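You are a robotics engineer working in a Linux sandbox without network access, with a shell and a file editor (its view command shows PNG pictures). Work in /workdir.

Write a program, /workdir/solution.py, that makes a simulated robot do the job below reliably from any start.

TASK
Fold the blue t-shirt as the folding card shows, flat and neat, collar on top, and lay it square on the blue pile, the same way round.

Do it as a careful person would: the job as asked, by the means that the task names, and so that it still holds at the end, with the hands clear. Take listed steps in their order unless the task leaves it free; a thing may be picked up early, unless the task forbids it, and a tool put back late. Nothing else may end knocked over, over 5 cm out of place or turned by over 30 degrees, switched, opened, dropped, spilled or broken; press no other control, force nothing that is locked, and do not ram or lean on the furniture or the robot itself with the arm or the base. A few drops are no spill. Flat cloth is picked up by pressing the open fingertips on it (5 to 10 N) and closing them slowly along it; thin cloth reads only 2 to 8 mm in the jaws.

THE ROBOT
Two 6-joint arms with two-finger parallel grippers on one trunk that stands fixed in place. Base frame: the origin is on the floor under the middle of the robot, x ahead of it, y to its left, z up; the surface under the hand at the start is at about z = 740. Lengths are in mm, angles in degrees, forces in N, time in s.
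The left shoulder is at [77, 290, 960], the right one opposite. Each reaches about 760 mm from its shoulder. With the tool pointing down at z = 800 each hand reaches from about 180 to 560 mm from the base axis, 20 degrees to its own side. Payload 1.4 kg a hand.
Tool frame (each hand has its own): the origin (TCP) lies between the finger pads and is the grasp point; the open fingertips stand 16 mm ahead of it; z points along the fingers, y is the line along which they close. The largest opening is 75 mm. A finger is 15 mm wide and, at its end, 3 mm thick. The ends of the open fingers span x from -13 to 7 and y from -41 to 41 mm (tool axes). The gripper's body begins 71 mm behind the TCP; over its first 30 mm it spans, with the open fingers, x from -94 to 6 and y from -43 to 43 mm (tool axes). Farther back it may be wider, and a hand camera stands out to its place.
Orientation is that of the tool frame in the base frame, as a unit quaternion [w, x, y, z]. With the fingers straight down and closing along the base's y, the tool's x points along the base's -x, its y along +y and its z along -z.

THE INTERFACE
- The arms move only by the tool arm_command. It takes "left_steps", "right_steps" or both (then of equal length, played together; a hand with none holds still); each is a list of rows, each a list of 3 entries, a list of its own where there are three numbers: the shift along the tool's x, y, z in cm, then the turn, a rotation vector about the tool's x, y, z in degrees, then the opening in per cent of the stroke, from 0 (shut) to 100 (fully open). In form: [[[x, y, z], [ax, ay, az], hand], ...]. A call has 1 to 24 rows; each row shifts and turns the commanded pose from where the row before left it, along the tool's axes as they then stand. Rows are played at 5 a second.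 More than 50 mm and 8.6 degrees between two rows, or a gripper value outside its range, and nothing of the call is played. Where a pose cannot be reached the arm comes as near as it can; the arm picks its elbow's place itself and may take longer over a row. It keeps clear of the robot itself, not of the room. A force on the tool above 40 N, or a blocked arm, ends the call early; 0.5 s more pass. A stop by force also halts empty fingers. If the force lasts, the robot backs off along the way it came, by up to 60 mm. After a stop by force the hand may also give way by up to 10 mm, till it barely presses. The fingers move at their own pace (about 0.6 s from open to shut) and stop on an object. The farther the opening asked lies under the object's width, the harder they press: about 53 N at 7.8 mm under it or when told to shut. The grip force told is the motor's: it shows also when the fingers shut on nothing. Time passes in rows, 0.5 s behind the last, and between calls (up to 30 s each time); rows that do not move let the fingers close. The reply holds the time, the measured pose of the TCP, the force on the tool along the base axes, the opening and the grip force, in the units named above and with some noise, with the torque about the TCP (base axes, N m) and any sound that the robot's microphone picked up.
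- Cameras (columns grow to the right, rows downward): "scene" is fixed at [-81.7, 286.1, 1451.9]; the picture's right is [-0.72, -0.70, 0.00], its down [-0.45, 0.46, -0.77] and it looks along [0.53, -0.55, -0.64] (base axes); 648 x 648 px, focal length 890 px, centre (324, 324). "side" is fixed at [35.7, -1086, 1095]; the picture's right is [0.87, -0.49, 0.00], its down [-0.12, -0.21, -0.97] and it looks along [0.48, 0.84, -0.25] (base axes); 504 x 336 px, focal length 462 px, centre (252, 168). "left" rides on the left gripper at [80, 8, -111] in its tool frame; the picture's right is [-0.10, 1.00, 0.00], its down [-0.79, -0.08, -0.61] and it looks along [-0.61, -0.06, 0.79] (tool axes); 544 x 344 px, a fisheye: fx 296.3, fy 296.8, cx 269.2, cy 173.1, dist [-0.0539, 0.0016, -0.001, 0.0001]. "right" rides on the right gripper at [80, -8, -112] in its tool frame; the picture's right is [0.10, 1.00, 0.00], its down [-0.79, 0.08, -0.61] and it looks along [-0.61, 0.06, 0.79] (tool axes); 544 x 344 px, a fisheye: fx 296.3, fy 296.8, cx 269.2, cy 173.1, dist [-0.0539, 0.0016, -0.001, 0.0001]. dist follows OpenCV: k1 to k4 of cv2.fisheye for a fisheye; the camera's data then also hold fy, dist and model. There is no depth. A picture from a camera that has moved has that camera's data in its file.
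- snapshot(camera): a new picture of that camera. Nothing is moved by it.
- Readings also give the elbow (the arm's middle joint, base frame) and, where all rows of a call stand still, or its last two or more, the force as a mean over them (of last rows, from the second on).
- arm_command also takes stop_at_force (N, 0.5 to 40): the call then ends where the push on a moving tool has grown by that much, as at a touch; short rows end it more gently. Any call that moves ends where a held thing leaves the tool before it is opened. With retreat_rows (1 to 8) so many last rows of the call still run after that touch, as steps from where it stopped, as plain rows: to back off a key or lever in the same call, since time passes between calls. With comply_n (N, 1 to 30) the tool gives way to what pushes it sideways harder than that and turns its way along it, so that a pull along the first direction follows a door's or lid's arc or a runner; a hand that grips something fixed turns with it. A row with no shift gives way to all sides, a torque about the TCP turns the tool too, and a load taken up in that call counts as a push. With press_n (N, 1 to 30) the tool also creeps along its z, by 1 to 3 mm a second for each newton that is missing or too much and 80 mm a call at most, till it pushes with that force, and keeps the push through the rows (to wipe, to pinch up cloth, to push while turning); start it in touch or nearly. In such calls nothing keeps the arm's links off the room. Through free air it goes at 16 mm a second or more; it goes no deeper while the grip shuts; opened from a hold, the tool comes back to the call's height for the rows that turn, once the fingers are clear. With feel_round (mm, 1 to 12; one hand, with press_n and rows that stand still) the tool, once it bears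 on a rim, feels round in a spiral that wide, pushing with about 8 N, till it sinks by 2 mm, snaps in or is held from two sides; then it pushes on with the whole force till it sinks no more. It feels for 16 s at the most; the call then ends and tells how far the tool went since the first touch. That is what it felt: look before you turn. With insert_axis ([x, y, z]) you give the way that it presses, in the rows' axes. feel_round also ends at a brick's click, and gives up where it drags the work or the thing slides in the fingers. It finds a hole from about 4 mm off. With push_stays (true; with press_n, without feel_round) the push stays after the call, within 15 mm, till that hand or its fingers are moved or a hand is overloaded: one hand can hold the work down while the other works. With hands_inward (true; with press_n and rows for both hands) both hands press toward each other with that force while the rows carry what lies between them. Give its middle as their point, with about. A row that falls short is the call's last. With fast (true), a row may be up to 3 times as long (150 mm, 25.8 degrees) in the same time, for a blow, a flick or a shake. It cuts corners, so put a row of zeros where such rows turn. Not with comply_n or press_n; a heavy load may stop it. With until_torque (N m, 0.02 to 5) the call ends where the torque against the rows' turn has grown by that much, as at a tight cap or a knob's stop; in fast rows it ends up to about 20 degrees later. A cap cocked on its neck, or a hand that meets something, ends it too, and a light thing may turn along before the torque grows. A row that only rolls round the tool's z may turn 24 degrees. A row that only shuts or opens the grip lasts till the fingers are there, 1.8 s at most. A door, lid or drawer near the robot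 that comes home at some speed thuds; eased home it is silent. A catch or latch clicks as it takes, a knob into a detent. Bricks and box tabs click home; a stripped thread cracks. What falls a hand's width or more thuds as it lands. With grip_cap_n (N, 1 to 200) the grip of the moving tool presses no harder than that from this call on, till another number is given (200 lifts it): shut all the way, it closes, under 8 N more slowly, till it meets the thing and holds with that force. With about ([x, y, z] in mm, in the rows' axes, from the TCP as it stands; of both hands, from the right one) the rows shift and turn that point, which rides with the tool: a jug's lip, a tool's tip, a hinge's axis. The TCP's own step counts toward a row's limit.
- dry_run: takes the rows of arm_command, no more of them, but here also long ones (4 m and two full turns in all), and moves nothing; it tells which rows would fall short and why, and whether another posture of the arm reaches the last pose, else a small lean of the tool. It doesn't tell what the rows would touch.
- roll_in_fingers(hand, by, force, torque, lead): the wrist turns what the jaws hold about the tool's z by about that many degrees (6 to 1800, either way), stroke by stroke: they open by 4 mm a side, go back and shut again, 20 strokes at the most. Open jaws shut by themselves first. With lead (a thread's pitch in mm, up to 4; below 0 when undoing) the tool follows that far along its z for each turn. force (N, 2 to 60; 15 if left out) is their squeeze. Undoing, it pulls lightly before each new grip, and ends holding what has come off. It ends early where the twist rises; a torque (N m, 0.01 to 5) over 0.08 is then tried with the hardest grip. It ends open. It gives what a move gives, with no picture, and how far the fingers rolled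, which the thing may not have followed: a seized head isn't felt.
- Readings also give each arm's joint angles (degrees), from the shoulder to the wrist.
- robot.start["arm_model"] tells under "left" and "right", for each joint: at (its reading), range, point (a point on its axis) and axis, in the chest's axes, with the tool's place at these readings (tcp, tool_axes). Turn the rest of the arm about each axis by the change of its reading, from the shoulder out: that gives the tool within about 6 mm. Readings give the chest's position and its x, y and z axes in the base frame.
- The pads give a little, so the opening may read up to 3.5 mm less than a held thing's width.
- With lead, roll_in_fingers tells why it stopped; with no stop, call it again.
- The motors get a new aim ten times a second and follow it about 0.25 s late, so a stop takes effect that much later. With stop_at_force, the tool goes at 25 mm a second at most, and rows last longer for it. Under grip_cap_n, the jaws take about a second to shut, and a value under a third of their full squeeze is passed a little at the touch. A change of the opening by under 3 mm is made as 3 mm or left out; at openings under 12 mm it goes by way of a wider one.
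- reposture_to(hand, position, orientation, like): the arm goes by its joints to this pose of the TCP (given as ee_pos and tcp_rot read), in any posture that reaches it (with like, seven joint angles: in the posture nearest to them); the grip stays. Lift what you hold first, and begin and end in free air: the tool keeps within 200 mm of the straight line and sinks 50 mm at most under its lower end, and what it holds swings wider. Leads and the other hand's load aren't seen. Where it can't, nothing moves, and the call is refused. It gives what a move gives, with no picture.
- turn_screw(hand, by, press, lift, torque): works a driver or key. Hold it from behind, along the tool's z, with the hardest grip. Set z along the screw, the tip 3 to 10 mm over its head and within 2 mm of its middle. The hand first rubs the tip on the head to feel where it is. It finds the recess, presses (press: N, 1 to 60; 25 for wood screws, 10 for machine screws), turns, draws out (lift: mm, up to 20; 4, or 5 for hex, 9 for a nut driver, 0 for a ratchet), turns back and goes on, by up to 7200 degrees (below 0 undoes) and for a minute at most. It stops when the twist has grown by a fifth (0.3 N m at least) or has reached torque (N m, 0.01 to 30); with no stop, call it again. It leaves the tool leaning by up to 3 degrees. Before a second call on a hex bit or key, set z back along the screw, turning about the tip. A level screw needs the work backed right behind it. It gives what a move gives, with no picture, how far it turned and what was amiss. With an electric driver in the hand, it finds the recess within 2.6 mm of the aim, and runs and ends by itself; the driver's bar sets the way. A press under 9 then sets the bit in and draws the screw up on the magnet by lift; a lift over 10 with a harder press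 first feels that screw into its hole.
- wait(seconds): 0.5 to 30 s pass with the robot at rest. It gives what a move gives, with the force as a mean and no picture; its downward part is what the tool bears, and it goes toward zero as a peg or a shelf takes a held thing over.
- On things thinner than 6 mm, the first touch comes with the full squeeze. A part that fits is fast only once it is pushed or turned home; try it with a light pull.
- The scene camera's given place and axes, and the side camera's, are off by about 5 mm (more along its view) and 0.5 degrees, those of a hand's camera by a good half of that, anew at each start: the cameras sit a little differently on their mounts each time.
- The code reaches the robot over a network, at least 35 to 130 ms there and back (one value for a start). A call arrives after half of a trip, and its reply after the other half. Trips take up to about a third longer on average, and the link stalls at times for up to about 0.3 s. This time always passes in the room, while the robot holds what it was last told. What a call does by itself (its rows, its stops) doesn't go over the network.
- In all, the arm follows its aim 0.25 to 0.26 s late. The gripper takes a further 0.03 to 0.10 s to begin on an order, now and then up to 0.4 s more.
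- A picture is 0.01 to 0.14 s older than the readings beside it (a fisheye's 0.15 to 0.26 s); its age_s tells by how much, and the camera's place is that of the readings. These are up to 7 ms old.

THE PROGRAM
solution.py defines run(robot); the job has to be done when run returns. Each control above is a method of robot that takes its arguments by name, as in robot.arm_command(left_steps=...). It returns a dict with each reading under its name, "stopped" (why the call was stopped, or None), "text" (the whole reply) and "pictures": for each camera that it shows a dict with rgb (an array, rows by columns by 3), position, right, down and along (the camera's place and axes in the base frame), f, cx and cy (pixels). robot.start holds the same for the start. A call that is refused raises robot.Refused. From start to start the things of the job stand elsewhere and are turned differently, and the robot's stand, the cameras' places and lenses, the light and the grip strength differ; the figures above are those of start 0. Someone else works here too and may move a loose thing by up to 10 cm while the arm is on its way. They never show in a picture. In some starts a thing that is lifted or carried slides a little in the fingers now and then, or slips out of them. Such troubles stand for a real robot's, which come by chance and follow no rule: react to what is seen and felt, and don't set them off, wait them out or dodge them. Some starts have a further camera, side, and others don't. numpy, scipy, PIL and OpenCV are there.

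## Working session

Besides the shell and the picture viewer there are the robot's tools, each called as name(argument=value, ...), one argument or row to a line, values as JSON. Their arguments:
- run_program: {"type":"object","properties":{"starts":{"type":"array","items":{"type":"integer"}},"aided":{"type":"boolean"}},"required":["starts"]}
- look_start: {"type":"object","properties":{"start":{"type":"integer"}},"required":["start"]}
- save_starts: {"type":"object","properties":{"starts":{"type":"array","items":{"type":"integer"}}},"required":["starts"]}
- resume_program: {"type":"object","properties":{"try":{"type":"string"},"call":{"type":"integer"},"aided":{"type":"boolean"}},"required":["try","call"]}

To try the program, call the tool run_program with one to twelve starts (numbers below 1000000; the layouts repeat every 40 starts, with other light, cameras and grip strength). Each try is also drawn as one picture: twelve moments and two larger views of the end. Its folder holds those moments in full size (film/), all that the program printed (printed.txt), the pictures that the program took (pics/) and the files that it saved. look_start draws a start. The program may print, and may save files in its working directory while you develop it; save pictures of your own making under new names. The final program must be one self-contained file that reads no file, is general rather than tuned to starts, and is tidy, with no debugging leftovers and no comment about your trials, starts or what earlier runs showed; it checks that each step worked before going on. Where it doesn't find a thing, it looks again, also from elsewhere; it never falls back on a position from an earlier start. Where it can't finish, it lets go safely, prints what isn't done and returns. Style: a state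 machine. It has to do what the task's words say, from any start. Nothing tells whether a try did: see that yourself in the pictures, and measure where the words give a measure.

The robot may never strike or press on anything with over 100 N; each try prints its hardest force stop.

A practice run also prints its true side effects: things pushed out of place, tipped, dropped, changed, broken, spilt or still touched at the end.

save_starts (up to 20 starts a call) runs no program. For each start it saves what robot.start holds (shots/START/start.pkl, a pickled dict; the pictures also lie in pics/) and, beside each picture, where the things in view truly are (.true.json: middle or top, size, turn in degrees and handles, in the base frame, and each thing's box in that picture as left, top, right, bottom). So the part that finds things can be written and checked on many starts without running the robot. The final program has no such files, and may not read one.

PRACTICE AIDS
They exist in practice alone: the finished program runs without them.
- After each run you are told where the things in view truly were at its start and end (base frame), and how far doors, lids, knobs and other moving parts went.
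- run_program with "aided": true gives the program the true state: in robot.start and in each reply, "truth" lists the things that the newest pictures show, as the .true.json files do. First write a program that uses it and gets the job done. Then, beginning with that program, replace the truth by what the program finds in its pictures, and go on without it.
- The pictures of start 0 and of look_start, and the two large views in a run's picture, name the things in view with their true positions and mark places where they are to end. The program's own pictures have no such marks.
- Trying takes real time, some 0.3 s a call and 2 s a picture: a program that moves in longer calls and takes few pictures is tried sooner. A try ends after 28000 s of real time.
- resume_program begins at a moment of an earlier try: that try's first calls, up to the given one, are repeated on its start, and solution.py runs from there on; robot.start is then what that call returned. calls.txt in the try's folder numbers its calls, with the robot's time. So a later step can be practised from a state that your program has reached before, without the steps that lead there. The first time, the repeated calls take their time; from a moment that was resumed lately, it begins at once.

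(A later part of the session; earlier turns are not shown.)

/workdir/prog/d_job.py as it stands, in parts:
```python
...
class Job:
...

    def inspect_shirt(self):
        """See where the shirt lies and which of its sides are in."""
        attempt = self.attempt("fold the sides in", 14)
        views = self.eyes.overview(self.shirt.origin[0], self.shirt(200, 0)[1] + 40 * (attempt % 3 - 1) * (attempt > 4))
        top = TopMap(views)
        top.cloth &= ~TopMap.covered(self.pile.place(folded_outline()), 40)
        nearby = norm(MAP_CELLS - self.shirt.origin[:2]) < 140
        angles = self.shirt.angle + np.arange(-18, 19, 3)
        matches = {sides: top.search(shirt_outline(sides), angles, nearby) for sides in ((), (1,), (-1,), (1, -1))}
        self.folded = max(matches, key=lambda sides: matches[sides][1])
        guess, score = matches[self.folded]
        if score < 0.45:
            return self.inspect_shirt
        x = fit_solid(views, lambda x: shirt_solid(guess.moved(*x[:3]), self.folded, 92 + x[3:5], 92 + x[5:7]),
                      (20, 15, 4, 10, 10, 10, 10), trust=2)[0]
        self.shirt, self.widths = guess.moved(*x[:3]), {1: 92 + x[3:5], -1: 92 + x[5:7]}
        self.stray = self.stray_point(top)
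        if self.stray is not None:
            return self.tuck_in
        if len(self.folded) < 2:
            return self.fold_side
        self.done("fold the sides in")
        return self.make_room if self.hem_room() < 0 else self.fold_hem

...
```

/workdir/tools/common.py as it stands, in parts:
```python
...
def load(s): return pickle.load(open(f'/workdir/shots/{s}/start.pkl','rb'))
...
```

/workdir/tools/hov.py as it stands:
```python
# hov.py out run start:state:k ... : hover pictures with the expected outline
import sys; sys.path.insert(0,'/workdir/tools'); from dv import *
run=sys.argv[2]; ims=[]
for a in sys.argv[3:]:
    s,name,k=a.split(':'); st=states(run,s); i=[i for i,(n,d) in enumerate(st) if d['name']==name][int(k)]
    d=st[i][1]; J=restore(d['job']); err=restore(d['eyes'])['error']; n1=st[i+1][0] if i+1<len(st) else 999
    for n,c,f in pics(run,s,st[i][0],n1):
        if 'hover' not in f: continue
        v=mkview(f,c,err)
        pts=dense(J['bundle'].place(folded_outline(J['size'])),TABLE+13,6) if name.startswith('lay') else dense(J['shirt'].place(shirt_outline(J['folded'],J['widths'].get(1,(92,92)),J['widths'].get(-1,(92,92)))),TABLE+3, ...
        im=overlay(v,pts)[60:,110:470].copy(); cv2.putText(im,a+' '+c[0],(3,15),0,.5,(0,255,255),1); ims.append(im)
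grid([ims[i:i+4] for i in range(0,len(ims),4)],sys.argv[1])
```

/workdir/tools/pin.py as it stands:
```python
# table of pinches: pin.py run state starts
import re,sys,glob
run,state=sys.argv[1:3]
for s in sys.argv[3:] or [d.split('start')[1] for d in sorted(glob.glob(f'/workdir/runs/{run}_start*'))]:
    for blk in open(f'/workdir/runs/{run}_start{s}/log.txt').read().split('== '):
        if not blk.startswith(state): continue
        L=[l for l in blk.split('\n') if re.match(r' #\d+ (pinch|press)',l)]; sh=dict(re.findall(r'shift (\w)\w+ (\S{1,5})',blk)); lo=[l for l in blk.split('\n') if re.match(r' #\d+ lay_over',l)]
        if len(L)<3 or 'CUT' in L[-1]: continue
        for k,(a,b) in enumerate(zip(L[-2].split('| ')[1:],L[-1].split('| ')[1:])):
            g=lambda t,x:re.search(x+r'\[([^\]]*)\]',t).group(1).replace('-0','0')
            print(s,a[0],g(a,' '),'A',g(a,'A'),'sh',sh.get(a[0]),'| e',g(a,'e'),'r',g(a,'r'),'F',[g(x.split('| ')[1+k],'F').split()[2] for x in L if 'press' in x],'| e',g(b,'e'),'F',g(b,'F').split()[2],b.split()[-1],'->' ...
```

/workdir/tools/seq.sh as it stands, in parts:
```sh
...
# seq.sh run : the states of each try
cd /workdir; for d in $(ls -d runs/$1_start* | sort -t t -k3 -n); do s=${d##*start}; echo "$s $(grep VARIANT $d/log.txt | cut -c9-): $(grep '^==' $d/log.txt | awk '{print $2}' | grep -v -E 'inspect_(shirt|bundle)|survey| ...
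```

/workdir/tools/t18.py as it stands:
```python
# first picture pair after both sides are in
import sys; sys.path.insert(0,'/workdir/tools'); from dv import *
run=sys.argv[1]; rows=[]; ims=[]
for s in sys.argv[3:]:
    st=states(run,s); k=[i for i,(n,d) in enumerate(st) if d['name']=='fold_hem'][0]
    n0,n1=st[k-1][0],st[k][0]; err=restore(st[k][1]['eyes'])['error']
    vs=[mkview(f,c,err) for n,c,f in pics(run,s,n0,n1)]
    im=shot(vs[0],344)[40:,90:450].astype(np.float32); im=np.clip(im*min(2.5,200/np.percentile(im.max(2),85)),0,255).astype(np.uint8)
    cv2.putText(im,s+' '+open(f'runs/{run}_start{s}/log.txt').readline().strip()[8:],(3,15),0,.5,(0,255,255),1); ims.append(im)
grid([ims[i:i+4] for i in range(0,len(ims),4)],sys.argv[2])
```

View /workdir/v/a.png

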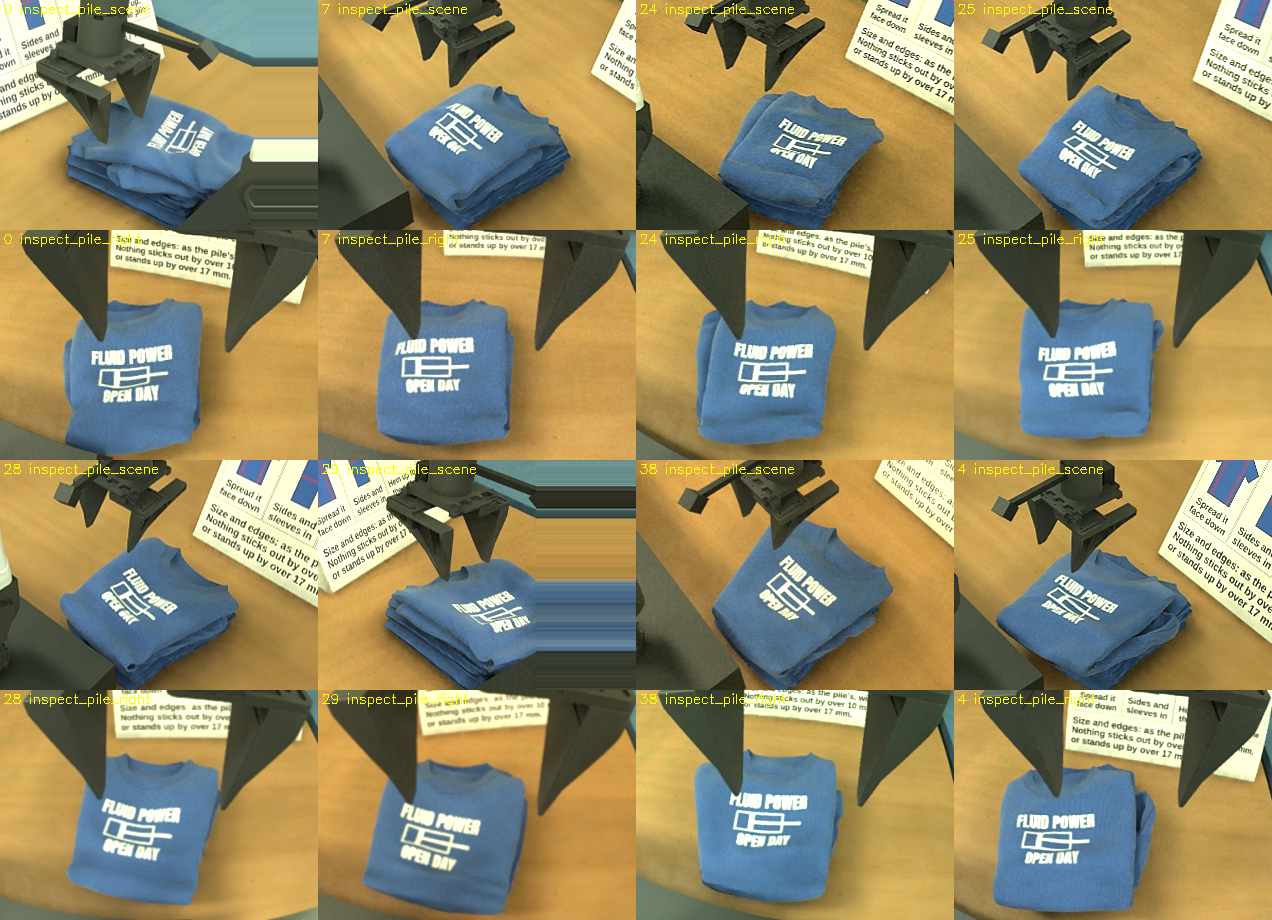

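```bash
cd /workdir; cut -c1-400 runs/020_start23/calls.txt | head -12; ls runs/020_start23/film; head -4 runs/020_start23/log.txt | cut -c1-250; grep -h '^ !' runs/020_start{4,38}/log.txt | cut -c1-160; grep -h -A3 '== fold_side' runs/019_start23/log.txt | head -4 | cut -c1-250; python3 tools/hov.py v/a.png 020 17:fold_hem:0 34:fold_hem:0 34:fold_hem:1 3:lay_on_pile:0 3:lay_on_pile:1; python3 tools/pin.py 020 lay_on_pile; python3 tools/pin.py 020 fold_hem 0 3 4 7 25 34 38
```

```text
1 1.2 s arm_command
2 1.2 s snapshot
3 1.3 s snapshot
4 1.4 s snapshot
5 6.0 s arm_command
6 7.3 s arm_command
7 9.1 s arm_command
8 9.2 s snapshot
9 9.3 s snapshot
00_0s.png
01_0s.png
02_1s.png
03_1s.png
04_1s.png
05_7s.png
06_7s.png
07_9s.png
08_9s.png
09_9s.png
10_9s.png
11_9s.png
VARIANT 1 1
== survey call 0 t0 real0
 #1 travel t1 | r [260 -135 969] A[0 0 0] e[-0 -1 0] r[-0 -0 0] F[2 1 1] g75.1 | l [260 135 969] A[0 0 0] e[-1 -0 2] r[-1 0 -0] F[3 -2 3] g75.1 
 search [196 64] -4 0.87
 ! left hand out of reach, approached as far as the arm can: row 1 (row 1: the arm can't take that pose from this posture; short by 0.0 mm and 4.0 degrees)
 ! left hand out of reach, approached as far as the arm can: row 4 (row 4: the arm would meet the robot's body; short by 17.0 mm and 2.0 degrees)
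 ! stopped in row 4 (left hand): the arm was blocked (arm near the robot's body); the commanded pose is now the measured one
== fold_side call 4 t1 real16
 #5 travel t8 | r [512 -211 819] A[-20 0 0] e[2 2 5] r[1 1 0] F[-6 -0 -1] g75.1 | l [300 330 910] A[0 0 0] e[-2 0 -2] r[0 -1 0] F[-1 0 1] g75.1 
 #6 pinch t9 | r [512 -211 762] A[-20 0 0] e[-5 1 7] r[-1 -1 -1] F[-1 -0 4] g75.1 
 shift right -4.4760623146958025
0 r 469 -129 753 A 78 28 0 sh 12.0 | e -6 -5 -7 r 0 -1 1 F ['5', '12'] | e -3 -6 -4 F 6 g5.2 -> 
0 l 482 -1 754 A -102 34 0 sh 26.5 | e -5 2 -6 r 1 -1 -2 F ['6', '10'] | e -1 -2 -6 F 7 g7.8 -> 
24 r 489 -97 753 A 86 28 0 sh 4.5 | e -7 -2 -6 r 1 -1 1 F ['7', '10'] | e -3 -2 -5 F 6 g7.9 -> 
24 l 505 24 754 A -94 34 0 sh -2.5 | e -5 2 -9 r -1 -1 -1 F ['6', '10'] | e 0 2 -9 F 7 g7.6 -> 
25 r 490 -105 753 A 86 28 0 sh 9.5 | e -5 1 -4 r 0 -1 1 F ['5', '12'] | e 0 3 -2 F 6 g7.2 -> 
25 l 496 22 754 A -94 34 0 sh 11.5 | e -7 2 -9 r 0 -1 -1 F ['6', '10'] | e -3 1 -7 F 8 g6.6 -> 
28 r 488 -104 753 A 88 28 0 sh 2.5 | e -5 -1 -6 r 1 0 1 F ['6', '12'] | e -3 -1 -5 F 6 g7.8 -> 
28 l 493 33 754 A -92 34 0 sh 1.5 | e -4 3 -8 r -1 -1 -1 F ['6', '10'] | e -2 3 -6 F 8 g7.1 -> 
29 r 505 -95 753 A 91 28 0 sh 2.5 | e -4 0 -8 r 1 -1 1 F ['4', '11'] | e 0 0 -8 F 7 g4.6 -> 
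29 l 512 52 754 A -89 34 0 sh -7.5 | e -4 -1 -5 r -1 0 -1 F ['6', '12'] | e 0 -5 -1 F 7 g2.9 -> 
29 r 499 -88 753 A 91 28 0 sh 1.5 | e -6 -3 -9 r 1 -1 1 F ['6', '12'] | e -4 -3 -8 F 7 g6.0 -> 
29 l 503 55 754 A -89 34 0 sh -5.0 | e -5 1 -6 r -1 0 -2 F ['6', '12'] | e -2 -1 -2 F 8 g8.8 -> 
3 r 481 -96 753 A 88 28 0 sh 15.0 | e -6 -3 -7 r 0 -1 2 F ['5', '12'] | e -5 -1 -6 F 6 g8.1 -> 
3 l 510 51 754 A -92 34 0 sh -9.5 | e -5 2 -5 r -1 -1 -1 F ['7', '10'] | e 18 -1 -5 F 4 g0.0 -> 
3 r 482 -93 753 A 91 28 0 sh 18.0 | e -7 -1 -7 r 0 -1 2 F ['6', '11'] | e -6 0 -5 F 8 g6.5 -> 
3 l 504 57 754 A -89 34 0 sh -8.5 | e -7 2 -5 r -1 -1 -1 F ['8', '10'] | e 20 1 -5 F 6 g0.0 -> 
3 r 476 -96 753 A 89 28 0 sh 20.5 | e -7 -2 -8 r 0 -1 2 F ['7', '13'] | e -5 -1 -6 F 8 g7.1 -> 
3 l 507 44 754 A -91 34 0 sh -9.0 | e -7 2 -5 r -1 -1 -1 F ['10', '10'] | e 18 1 -5 F 6 g0.0 -> 
3 r 476 -92 753 A 89 28 0 sh 18.5 | e -8 -3 -7 r 0 -1 2 F ['8', '12'] | e -6 -1 -6 F 8 g8.1 -> 
3 l 504 44 754 A -91 34 0 sh -7.5 | e -7 3 -6 r -1 -1 -2 F ['10', '12'] | e 21 0 -6 F 6 g0.0 -> 
3 r 473 -92 753 A 89 28 0 sh 22.0 | e -7 -4 -8 r -1 -1 3 F ['8', '15'] | e -8 -2 -6 F 9 g9.0 -> 
3 l 504 46 754 A -91 34 0 sh -7.5 | e -7 3 -6 r -1 -1 -2 F ['10', '13'] | e 22 1 -6 F 7 g0.0 -> 
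38 r 498 -94 753 A 87 28 0 sh 2.0 | e -3 -2 -5 r 1 -1 1 F ['7', '11'] | e 3 -1 -5 F 4 g6.3 -> 
38 l 511 31 754 A -93 34 0 sh -4.5 | e -5 2 -6 r -1 -1 -1 F ['6', '11'] | e -4 2 -5 F 8 g5.7 -> 
4 r 482 -109 753 A 90 28 0 sh 13.5 | e -9 0 -8 r 0 -1 3 F ['6', '12'] | e -3 2 -9 F 4 g7.4 -> 
4 l 469 30 754 A -90 34 0 sh 26.5 | e -10 2 -6 r 1 -1 -3 F ['7', '10'] | e -6 -1 -5 F 6 g7.6 -> 
7 r 479 -106 753 A 84 28 0 sh 22.0 | e -9 0 -5 r -1 -1 2 F ['7', '11'] | e -2 2 -3 F 6 g7.9 -> 
7 l 501 17 754 A -96 34 0 sh 13.5 | e -7 3 -8 r 0 -1 -2 F ['6', '10'] | e -3 2 -7 F 8 g7.3 -> 
0 r 296 -97 750 A 99 30 0 sh -1.5 | e -1 0 2 r 1 0 0 F ['12', '11'] | e 0 2 2 F 5 g2.9 -> 2.9
0 l 275 29 750 A -81 30 0 sh -3.5 | e -5 7 -8 r -1 -2 -1 F ['6', '12'] | e -6 4 -8 F 6 g6.0 -> 5.7
3 r 228 -35 750 A 92 30 0 sh -8.5 | e -4 -1 -2 r 0 -1 1 F ['11', '12'] | e -4 2 -2 F 8 g6.5 -> 4.0
3 l 237 93 750 A -88 30 0 sh 4.0 | e 0 -2 3 r -1 1 0 F ['17', '9'] | e -3 -5 2 F 5 g2.8 -> 2.8
4 r 267 -23 750 A 101 30 0 sh -0.5 | e -5 -7 -8 r 1 -1 2 F ['7', '12'] | e -7 -5 -8 F 7 g6.7 -> 
4 l 230 117 749 A -80 25 0 sh -9.5 | e -5 2 -2 r 1 -1 -2 F ['12', '11'] | e -3 -2 -2 F 5 g2.1 -> 
4 r 270 -22 750 A 101 30 0 sh -2.5 | e -7 -10 -9 r 1 -2 2 F ['6', '12'] | e -8 -7 -9 F 9 g3.2 -> 3.2
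4 l 235 123 749 A -79 26 0 sh -8.5 | e -7 3 -2 r 1 -1 -2 F ['12', '10'] | e -3 0 -2 F 9 g3.0 -> 3.0
7 r 244 2 750 A 87 30 0 sh -13.5 | e -2 -3 0 r -1 -1 1 F ['12'] | e -1 1 0 F 6 g5.5 -> 
7 l 270 129 750 A -93 30 0 sh 6.5 | e -4 2 -4 r -1 -1 -1 F ['8'] | e -5 0 -5 F 7 g1.8 -> 
7 r 251 3 750 A 88 30 0 sh -13.5 | e -3 -2 0 r -1 -1 1 F ['13', '11'] | e -2 1 -1 F 7 g4.3 -> 3.9
7 l 272 131 750 A -92 30 0 sh 2.5 | e -8 5 -6 r -1 -1 -2 F ['8', '10'] | e -6 4 -7 F 8 g1.6 -> 1.3
25 r 242 0 750 A 92 30 0 sh -6.0 | e 0 -1 1 r 0 0 0 F ['13', '8'] | e -1 1 0 F 7 g4.9 -> 
25 l 247 128 750 A -88 30 0 sh 3.0 | e -8 6 -7 r -1 -2 -2 F ['7', '11'] | e -7 5 -7 F 5 g2.1 -> 
25 r 250 -1 750 A 93 30 0 sh -5.5 | e -1 -2 -1 r 0 -1 1 F ['12'] | e -2 2 -1 F 8 g4.8 -> 3.1
25 l 248 127 750 A -87 30 0 sh 0.0 | e -10 7 -6 r -1 -2 -2 F ['11'] | e -10 5 -7 F 6 g1.8 -> 1.8
34 r 251 9 750 A 91 30 0 sh 10.5 | e 0 3 3 r 1 0 0 F ['14', '6', '11'] | e -3 4 2 F 8 g1.7 -> 
34 l 245 137 750 A -89 30 0 sh 7.5 | e -4 0 -2 r -1 -1 -1 F ['9', '13', '11'] | e -3 -4 -2 F 4 g2.8 -> 
38 r 263 28 750 A 94 30 0 sh -7.0 | e -2 -5 -4 r 0 -1 1 F ['7', '13', '10'] | e -5 -2 -3 F 7 g5.1 -> 
38 l 266 156 750 A -86 30 0 sh 5.5 | e -2 1 0 r -1 -1 -1 F ['11', '10', '11'] | e -4 -2 -2 F 5 g2.4 -> 
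38 r 269 25 750 A 95 30 0 sh -2.0 | e -3 -4 -4 r 1 -1 1 F ['10'] | e -4 -1 -4 F 9 g3.9 -> 3.6
38 l 269 153 750 A -85 30 0 sh 9.0 | e -6 3 0 r -1 -1 -1 F ['13'] | e -8 1 -2 F 4 g3.0 -> 2.7
```

View /workdir/v/a.png

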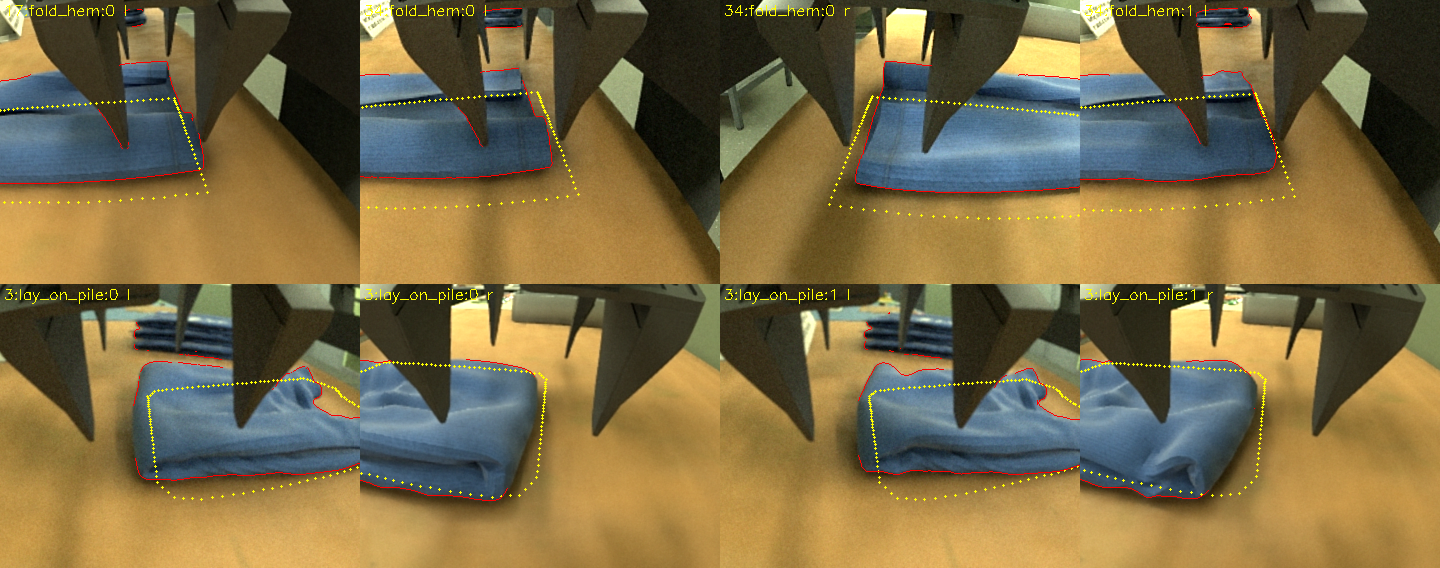

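View /workdir/runs/020_start23/film.png

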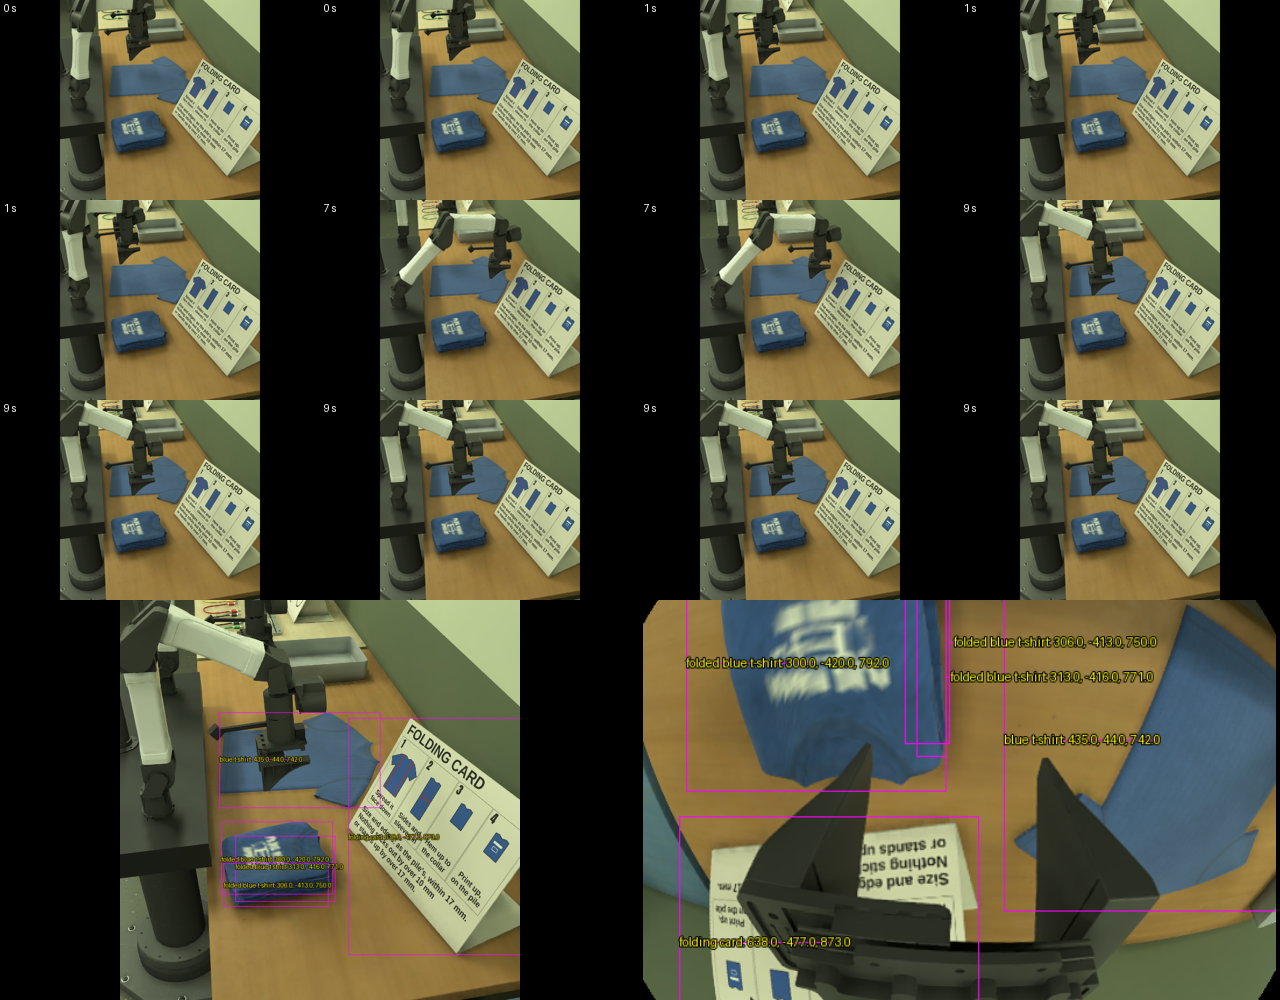

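```bash
cd /workdir; for s in 0 3 7 17 24 25 28 29 34 38 4; do echo "$s $(grep -B3 -m1 '== fold_hem' runs/020_start$s/log.txt | grep -E 'shirt \[|T ' | sed 's/array//g;s/.*(1, -1)//;s/T inspect_shirt//;s/, / /g' | tr '\n' ' ')"; done; for s in 0 3 7 24 25 28 29 38 4; do echo $s; grep -E 'T (inspect_bundle|hang|lay)' runs/020_start$s/log.txt | sed -n '1p;4p;$p' | sed 's/, / /g;s/inspect_//'; done; python3 tools/t18.py 020 v/a.png 0 3 7 17 24 25 28 29 34 38 4
```

```text
0  {1: ([81.9 84.8]) -1: ([83  85.8])} None   own [[43 -121 7] [38 33 22] [347 -63 17] [350 65 11]] neck [420 13 3] corners [[43 -121] [416 -83] [413 94] [-5 69]] top 32 
3  {1: ([83.9 94 ]) -1: ([90.8 87.8])} None   own [[2 -82 10] [10 75 15] [357 -59 15] [350 50 7]] neck [429 -6 3] corners [[-1 -91] [421 -96] [424 87] [2 81]] top 30 
7  {1: ([78.1 89.5]) -1: ([87.5 82 ])} None   own [[1 -57 8] [6 48 8] [361 -73 17] [347 38 17]] neck [428 -7 3] corners [[425 -90] [418 83] [1 68] [-2 -93]] top 29 
17  {1: ([80.4 81.9]) -1: ([67.5 84 ])} None   own [[10 -37 7] [13 60 7] [346 -64 16] [347 50 14]] neck [431 -1 3] corners [[429 -82] [427 81] [2 77] [3 -67]] top 30 
24  {1: ([75.4 78.9]) -1: ([83.7 74.3])} None   own [[0 -63 8] [9 57 7] [348 -86 13] [335 51 17]] neck [424 -2 3] corners [[-2 -84] [419 -79] [423 75] [1 73]] top 28 
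25  {1: ([81.1 81.2]) -1: ([79.2 84.6])} None   own [[6 -43 8] [8 47 7] [351 -68 24] [343 31 18]] neck [430 -6 3] corners [[1 -87] [429 -88] [426 75] [1 71]] top 31 
28  {1: ([84.8 79.5]) -1: ([85.4 85.5])} None   own [[4 -64 8] [10 71 8] [344 -74 21] [344 40 19]] neck [427 0 3] corners [[1 -85] [425 -82] [422 79] [1 82]] top 27 
29  {1: ([103.1 83.1]) -1: ([92. 92])} None   own [[14 -72 7] [0 87 7] [343 -43 15] [354 60 16]] neck [432 8 3] corners [[5 -86] [430 -82] [420 99] [2 106]] top 28 
34  {1: ([81.3 88.6]) -1: ([84.2 88.4])} None   own [[15 -17 19] [15 65 13] [359 -71 15] [369 18 19]] neck [437 -7 3] corners [[10 -93] [427 -105] [431 81] [7 71]] top 28 
38  {1: ([83.9 84.8]) -1: ([83.5 82.5])} None   own [[-1 -42 9] [7 63 6] [350 -66 18] [343 47 16]] neck [422 -7 3] corners [[-3 -85] [419 -89] [415 83] [-1 77]] top 26 
4  {1: ([91.4 85.1]) -1: ([102.1 82.5])} None   own [[-7 -55 9] [-4 86 8] [328 -46 19] [330 55 18]] neck [415 9 3] corners [[-8 -94] [413 -78] [408 91] [-1 104]] top 30 
0
 T bundle own [[59 -99 29] [79 14 5] [20 -61 10] [28 68 9]] neck [97 13 3] corners [[-110 -76] [91 -79] [92 94] [-107 89]] top 53
 T bundle own [[76 -102 26] [89 14 4] [32 -66 10] [38 63 7]] neck [108 9 3] corners [[-100 80] [-94 -82] [103 -84] [102 90]] top 40
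 T lay own [[21 81 5] [61 -55 8] [34 40 1] [11 -44 29]] neck [74 12 2] corners [[-104 -72] [78 -89] [54 99] [-118 65]] top 56
3
 T bundle own [[101 -61 19] [91 50 37] [15 -58 12] [5 51 6]] neck [87 0 3] corners [[-107 -101] [103 -72] [78 91] [-107 78]] top 50
 T bundle own [[105 -59 15] [106 55 27] [20 -47 11] [14 61 6]] neck [95 7 3] corners [[-95 91] [-104 -87] [107 -72] [88 98]] top 41
 T bundle own [[102 -61 15] [106 56 25] [17 -46 11] [15 63 6]] neck [93 6 3] corners [[-82 96] [-102 -72] [103 -74] [107 80]] top 39
7
 T bundle own [[71 -46 39] [68 38 34] [21 -78 13] [14 34 13]] neck [97 -13 3] corners [[94 -95] [87 75] [-115 67] [-107 -98]] top 56
 T bundle own [[96 -19 25] [82 50 25] [32 -61 12] [26 51 13]] neck [108 2 3] corners [[-101 85] [-96 -79] [103 -80] [99 90]] top 41
 T lay own [[42 40 4] [32 -56 5] [16 47 24] [32 -33 16]] neck [82 20 2] corners [[-96 -87] [79 -81] [68 108] [-101 81]] top 48
24
 T bundle own [[69 -42 45] [73 55 34] [20 -82 14] [9 58 13]] neck [101 6 3] corners [[-108 -80] [103 -67] [102 78] [-102 74]] top 58
 T bundle own [[85 -40 29] [79 48 32] [19 -84 14] [11 56 13]] neck [102 0 3] corners [[-98 77] [-113 -76] [99 -73] [104 72]] top 47
 T lay own [[57 42 4] [16 -90 21] [35 42 15] [-1 -94 25]] neck [80 -45 2] corners [[-109 -81] [83 -102] [89 44] [-117 65]] top 41
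25
 T bundle own [[57 -52 48] [81 39 32] [12 -70 15] [8 33 16]] neck [95 -7 3] corners [[-102 -89] [92 -89] [92 75] [-108 76]] top 57
 T bundle own [[107 -25 21] [88 51 26] [23 -61 16] [16 44 12]] neck [102 3 3] corners [[-100 85] [-94 -79] [98 -79] [99 84]] top 48
 T lay own [[43 55 18] [22 -79 19] [43 39 11] [17 -40 13]] neck [76 24 5] corners [[-112 -77] [77 -87] [62 112] [-106 83]] top 40
28
 T bundle own [[66 -45 33] [68 63 34] [9 -71 16] [12 45 14]] neck [97 4 3] corners [[-110 -83] [95 -78] [91 83] [-112 83]] top 51
 T bundle own [[77 -52 28] [77 56 30] [12 -75 18] [17 44 14]] neck [101 -1 3] corners [[-105 83] [-108 -83] [98 -83] [98 79]] top 43
 T lay own [[59 67 9] [48 -79 12] [34 40 8] [28 -61 17]] neck [87 -11 2] corners [[74 -109] [79 87] [-105 70] [-103 -92]] top 35
29
 T bundle own [[81 -70 37] [102 67 23] [5 -37 12] [19 66 8]] neck [98 12 3] corners [[93 -84] [102 88] [-102 99] [-100 -88]] top 47
 T bundle own [[79 -89 35] [104 53 17] [3 -56 10] [19 49 9]] neck [96 -7 3] corners [[103 72] [-103 84] [-105 -104] [89 -106]] top 46
 T lay own [[51 54 8] [49 -81 20] [4 27 6] [25 -45 20]] neck [74 -5 3] corners [[57 -104] [74 97] [-105 92] [-111 -96]] top 42
38
 T bundle own [[71 -40 22] [65 44 35] [23 -67 13] [20 46 13]] neck [102 -9 3] corners [[-106 -91] [98 -90] [95 80] [-113 75]] top 46
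 T bundle own [[87 -35 18] [71 53 29] [28 -63 15] [23 52 13]] neck [105 -4 3] corners [[-110 79] [-103 -87] [101 -85] [97 84]] top 43
 T lay own [[67 89 12] [53 -97 6] [43 44 18] [88 5 2]] neck [111 -16 2] corners [[-103 -82] [98 -105] [86 120] [-105 72]] top 40
4
 T bundle own [[84 -48 36] [65 78 32] [-11 -48 13] [4 56 14]] neck [92 3 3] corners [[-109 -83] [86 -84] [88 85] [-111 95]] top 52
 T bundle own [[114 -47 20] [87 78 24] [8 -55 13] [20 50 12]] neck [108 -4 3] corners [[86 94] [-96 83] [-91 -94] [112 -82]] top 49
 T lay own [[45 91 5] [38 -98 6] [8 40 7] [5 -36 11]] neck [72 20 2] corners [[-110 -82] [59 -89] [54 118] [-112 100]] top 46
```

View /workdir/v/a.png

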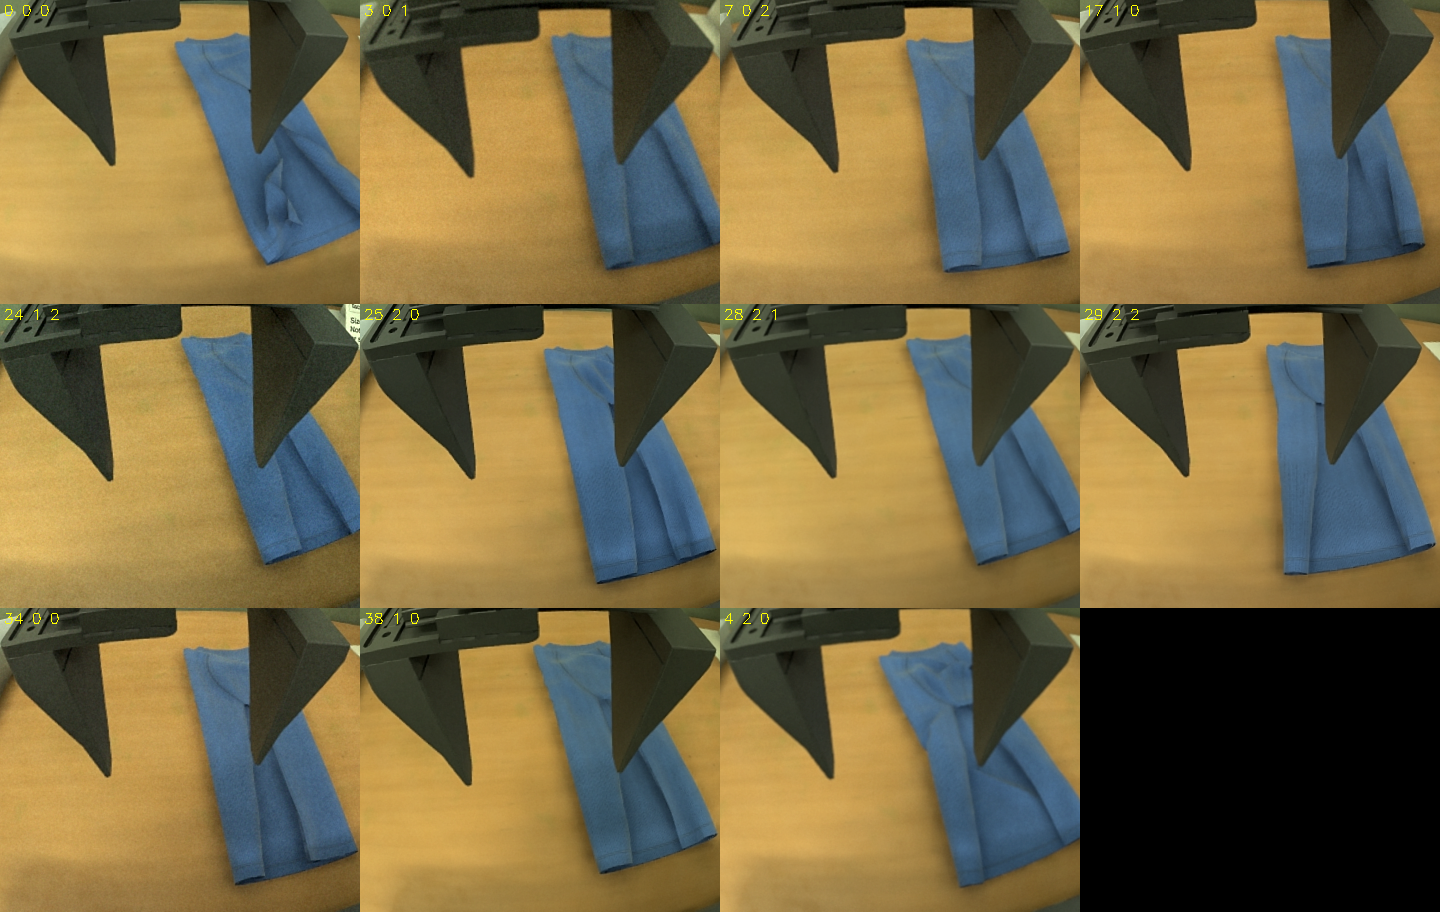

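```bash
cd /workdir; RAD=230 DZ=120 CROP=.2,.8,0,1 python3 tools/pv.py v/a.png 280 020 "0 7 24 25/28 29 38 4" hang lay; python3 - <<'EOF'
import pickle,numpy as np
for s in range(40):
    p=pickle.load(open(f'/workdir/shots/{s}/start.pkl','rb'))['pictures']; c=p['scene']
    print(s,np.round(c['position']).astype(int).tolist(),c['rgb'].shape[:2],round(c['f']),'S' if 'side' in p else '',end=' | ' if s%3<2 else '\n')
EOF
```

```text
0 [-82, 286, 1452] (648, 648) 890 S | 1 [-119, -724, 1766] (648, 648) 793 S | 2 [255, -714, 1670] (648, 648) 710 S
3 [292, -865, 1566] (648, 648) 692 S | 4 [-241, -1011, 1710] (648, 648) 832 S | 5 [157, -874, 1402] (648, 648) 660 S
6 [-59, -1117, 1706] (648, 648) 890 S | 7 [-18, -911, 1454] (648, 648) 554 S | 8 [467, 587, 1409] (648, 648) 872 S
9 [-368, -1032, 1660] (648, 648) 761 S | 10 [-193, -894, 1380] (648, 648) 588 S | 11 [-206, -756, 1469] (648, 648) 566 S
12 [-188, -649, 1364] (648, 648) 543 S | 13 [722, 384, 1964] (648, 648) 890 S | 14 [737, 388, 1524] (648, 648) 890 S
15 [451, -808, 1519] (648, 648) 606 S | 16 [141, -995, 1964] (648, 648) 890 S | 17 [211, -864, 1626] (648, 648) 666 S
18 [-73, -1575, 1725] (648, 648) 890 S | 19 [144, -928, 1372] (648, 648) 672 S | 20 [288, -1003, 1444] (648, 648) 720 S
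21 [444, 424, 1464] (648, 648) 796 S | 22 [156, -850, 1519] (648, 648) 629 S | 23 [221, -1305, 1594] (648, 648) 890 S
24 [-151, -770, 1406] (648, 648) 545 S | 25 [-65, -845, 1513] (648, 648) 553 S | 26 [587, 407, 1660] (648, 648) 766 S
27 [98, -1220, 1706] (648, 648) 890 S | 28 [-158, -744, 1507] (648, 648) 564 S | 29 [-188, 315, 1397] (648, 648) 890 S
30 [-146, -980, 1761] (648, 648) 822 S | 31 [26, -806, 1444] (648, 648) 568 S | 32 [170, -682, 1630] (648, 648) 722 S
33 [19, -1252, 1523] (648, 648) 890 S | 34 [200, -936, 1502] (648, 648) 677 S | 35 [194, -753, 1518] (648, 648) 757 S
36 [267, -973, 1487] (648, 648) 701 S | 37 [-16, 110, 1646] (648, 648) 871 S | 38 [61, -769, 1558] (648, 648) 736 S
39 [688, 361, 1486] (648, 648) 890 S | 
```

View /workdir/v/a.png

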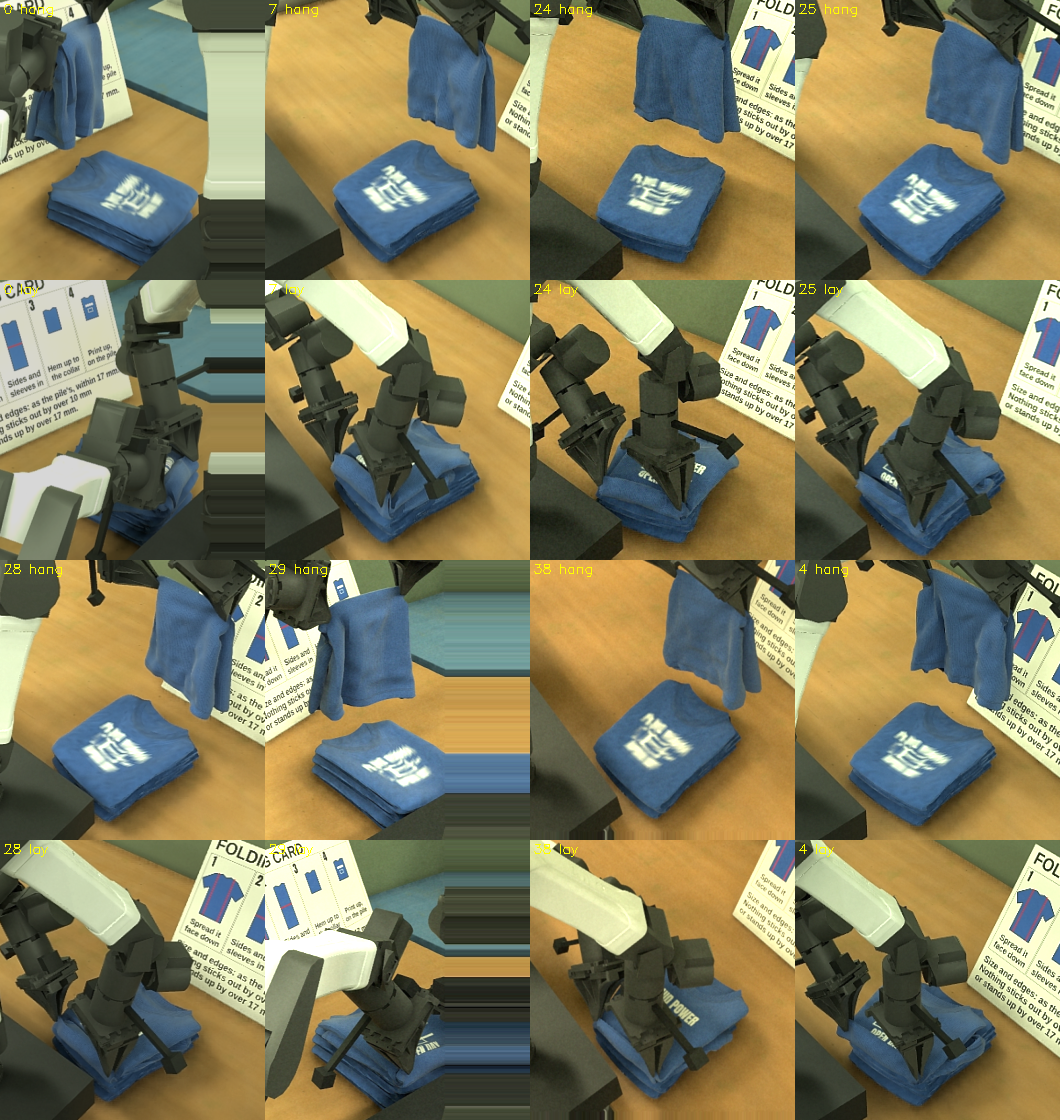

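```bash
cd /workdir; for r in 020 019; do for s in 0 7 24 25 28 29 38 4 34 23; do f=runs/${r}_start$s/log.txt; grep -q 'T hang' $f && echo "$r $s $(grep -E 'T (hang|lay)|tips' $f | tail -4 | sed 's/array//g;s/own.*neck//;s/corners.*//;s/, / /g;s/[][()]/ /g;s/T //' | tr '\n' '|' | tr -s ' ')"; done; done; sed -n 1,200p src/e6.py | grep -n -i -A14 'def hem' | cut -c1-260 | head -50
```

```text
020 0  hang 115 14 55 | tips 125. 64. 243 125. -67. 250 | lay 74 12 2 | tips -95. 58. 31 -100. -75. 20 |
020 7  hang 134 1 50 | tips 107. 72. 252 108. -61. 251 | lay 82 20 2 | tips -100. 62. 30 -101. -68. 20 |
020 24  hang 127 -21 47 | tips 106. 74. 248 108. -56. 248 | lay 80 -45 2 | tips -105. 61. 28 -101. -64. 20 |
020 25  hang 144 21 49 | tips 122. 69. 255 121. -67. 248 | lay 76 24 5 | tips -105. 67. 30 -110. -67. 18 |
020 28  hang 162 -3 37 | tips 130. 73. 245 137. -71. 246 | lay 87 -11 2 | tips -101. 61. 27 -104. -77. 21 |
020 29  hang 129 -15 40 | tips 95. 70. 246 97. -76. 236 | lay 74 -5 3 | tips -109. 56. 39 -111. -83. 22 |
020 38  hang 133 -8 27 | tips 118. 70. 262 121. -62. 251 | lay 111 -16 2 | tips -102. 58. 27 -98. -71. 20 |
020 4  hang 146 15 53 | tips 118. 75. 251 119. -67. 248 | lay 72 20 2 | tips -110. 73. 30 -107. -69. 20 |
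019 0  hang 165 28 54 | tips 123. 73. 248 129. -77. 246 | lay 98 3 2 | tips -89. 70. 25 -91. -84. 18 |
019 7  hang 148 1 42 | tips 125. 80. 260 125. -69. 253 | lay 81 -24 2 | tips -93. 77. 25 -95. -70. 22 |
019 25  hang 149 18 46 | tips 115. 71. 239 117. -68. 245 | lay 85 3 2 | tips -99. 63. 29 -96. -75. 21 |
019 28  hang 146 3 41 | tips 115. 69. 258 122. -79. 248 | lay 107 -9 2 | tips -87. 60. 28 -86. -81. 20 |
019 38  hang 142 15 32 | tips 120. 85. 253 127. -73. 236 | lay 72 2 2 | tips -95. 71. 36 -100. -81. 15 |
019 4  hang 138 17 33 | tips 123. 86. 249 128. -75. 242 | lay 102 30 2 | tips -104. 82. 27 -98. -76. 21 |
019 34  hang 162 12 40 | tips 123. 68. 255 133. -85. 256 | lay 119 -11 -4 | tips -90. 57. 38 -92. -97. 19 |
019 23  hang 129 12 45 | tips 107. 82. 257 123. -65. 244 | lay 88 12 2 | tips -94. 64. 38 -85. -83. 17 |
2:def hem(b,F,sg,P):
3-    h=HAND[sg]; transit(b,{OTHER[h]:PARK[OTHER[h]]})
4-    g=dict(at=(P['hu'],sg*166.5),inw=-sg*F.v,yaw=F.ang+sg*P['hyaw'],w=P['hw'],ins=P['hins'],shift=P['hshift'],side=sg*P['hside'])
5-    H=pinch(b,F,{h:g},P); off=H[h]['off']
6-    T=mirror(H[h]['anchor'],F(0,sg*P['hv'])+off,F(P['apex'],sg*167)+off)-sg*F.v*P['hover']
7-    carry(b,H,{h:(T+UP*10,(F.ang+sg*25,0,0))},.85,REL,7)
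8-def sleeve(b,F,sg,P):
9-    h=HAND[sg]
10-    g=dict(at=(P['su'],sg*(209+(P['su']-251)*.52)),inw=-sg*F.v,yaw=F.ang+sg*10,w=32,ins=20,shift=1)
11-    H=pinch(b,F,{h:g},dict(P,pics=0)); off=H[h]['off']
12-    T=mirror(H[h]['anchor']-off,F(0,sg*90),F(400,sg*90))
13-    carry(b,H,{h:(T+UP*13,(F.ang-sg*10,0,0))},.85,REL,12,False)
14:def hem_up(b,F,P):
15-    G={HAND[sg]:dict(at=(16,sg*90),inw=-sg*F.v,yaw=F.ang,w=P['uw'],ins=P['uins'],shift=0.5) for sg in(1,-1)}
16-    H=pinch(b,F,G,P,rect(0,400,-90,90),60,8)
17-    carry(b,H,{h:(H[h]['tip']*[1,1,0]+F.u*(P['uend']-16)+UP*(TABLE+25),(F.ang,30,0)) for h in H},P['uk'],((0,0,10),(3,0,20),(8,3,28),(12,25,28),(0,70,28)),14)
18-def flip(b,F,Pl,P):
19-    C=true_box(b.truth,F); C=C[np.argsort(C[:,0])]; u0=C[:2,0].mean(); vm=C[:2,1].mean(); h='right'
20-    transit(b,{'left':PARK['left']})
21-    H=pinch(b,F,{h:dict(at=(u0,vm),inw=F.u,yaw=F.ang+90,w=P['fw'],ins=P['fins'],shift=0,wt=(8,2,1))},dict(P,F=10),rect(u0,u0+220,vm-92,vm+92),130,20)[h]
22-    path=[]; A=H['A']; L=215
23-    for a in np.linspace(0,1,9)[1:]:
24-        tip=H['tip']+F.u*90*(1-np.cos(a*np.pi/2))+UP*300*a; A,t=solve(h,tip,H['A'],(3,1,1),near=A); path.append((*pose_of(tip,A),0))
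25-    b.play('lift',{h:path}); b.snap(h,'scene','left')
26-    top=Pl(P['far'],0,L+25); R1=rot(Pl.v,-30)@ori(Pl.ang-90); A1=angles(R1); path=[]; A0=A; t0=tip
27-    for a in np.linspace(0,1,25)[1:]:
28-        tip=t0+(top-t0)*a; R=rot(Pl.v,-30)@ori(A0[0]+(Pl.ang-90-A0[0])*a); w=angles(R); A,t=solve(h,tip,w,(3,1,1),near=w); path.append((*pose_of(tip,A),0))
```

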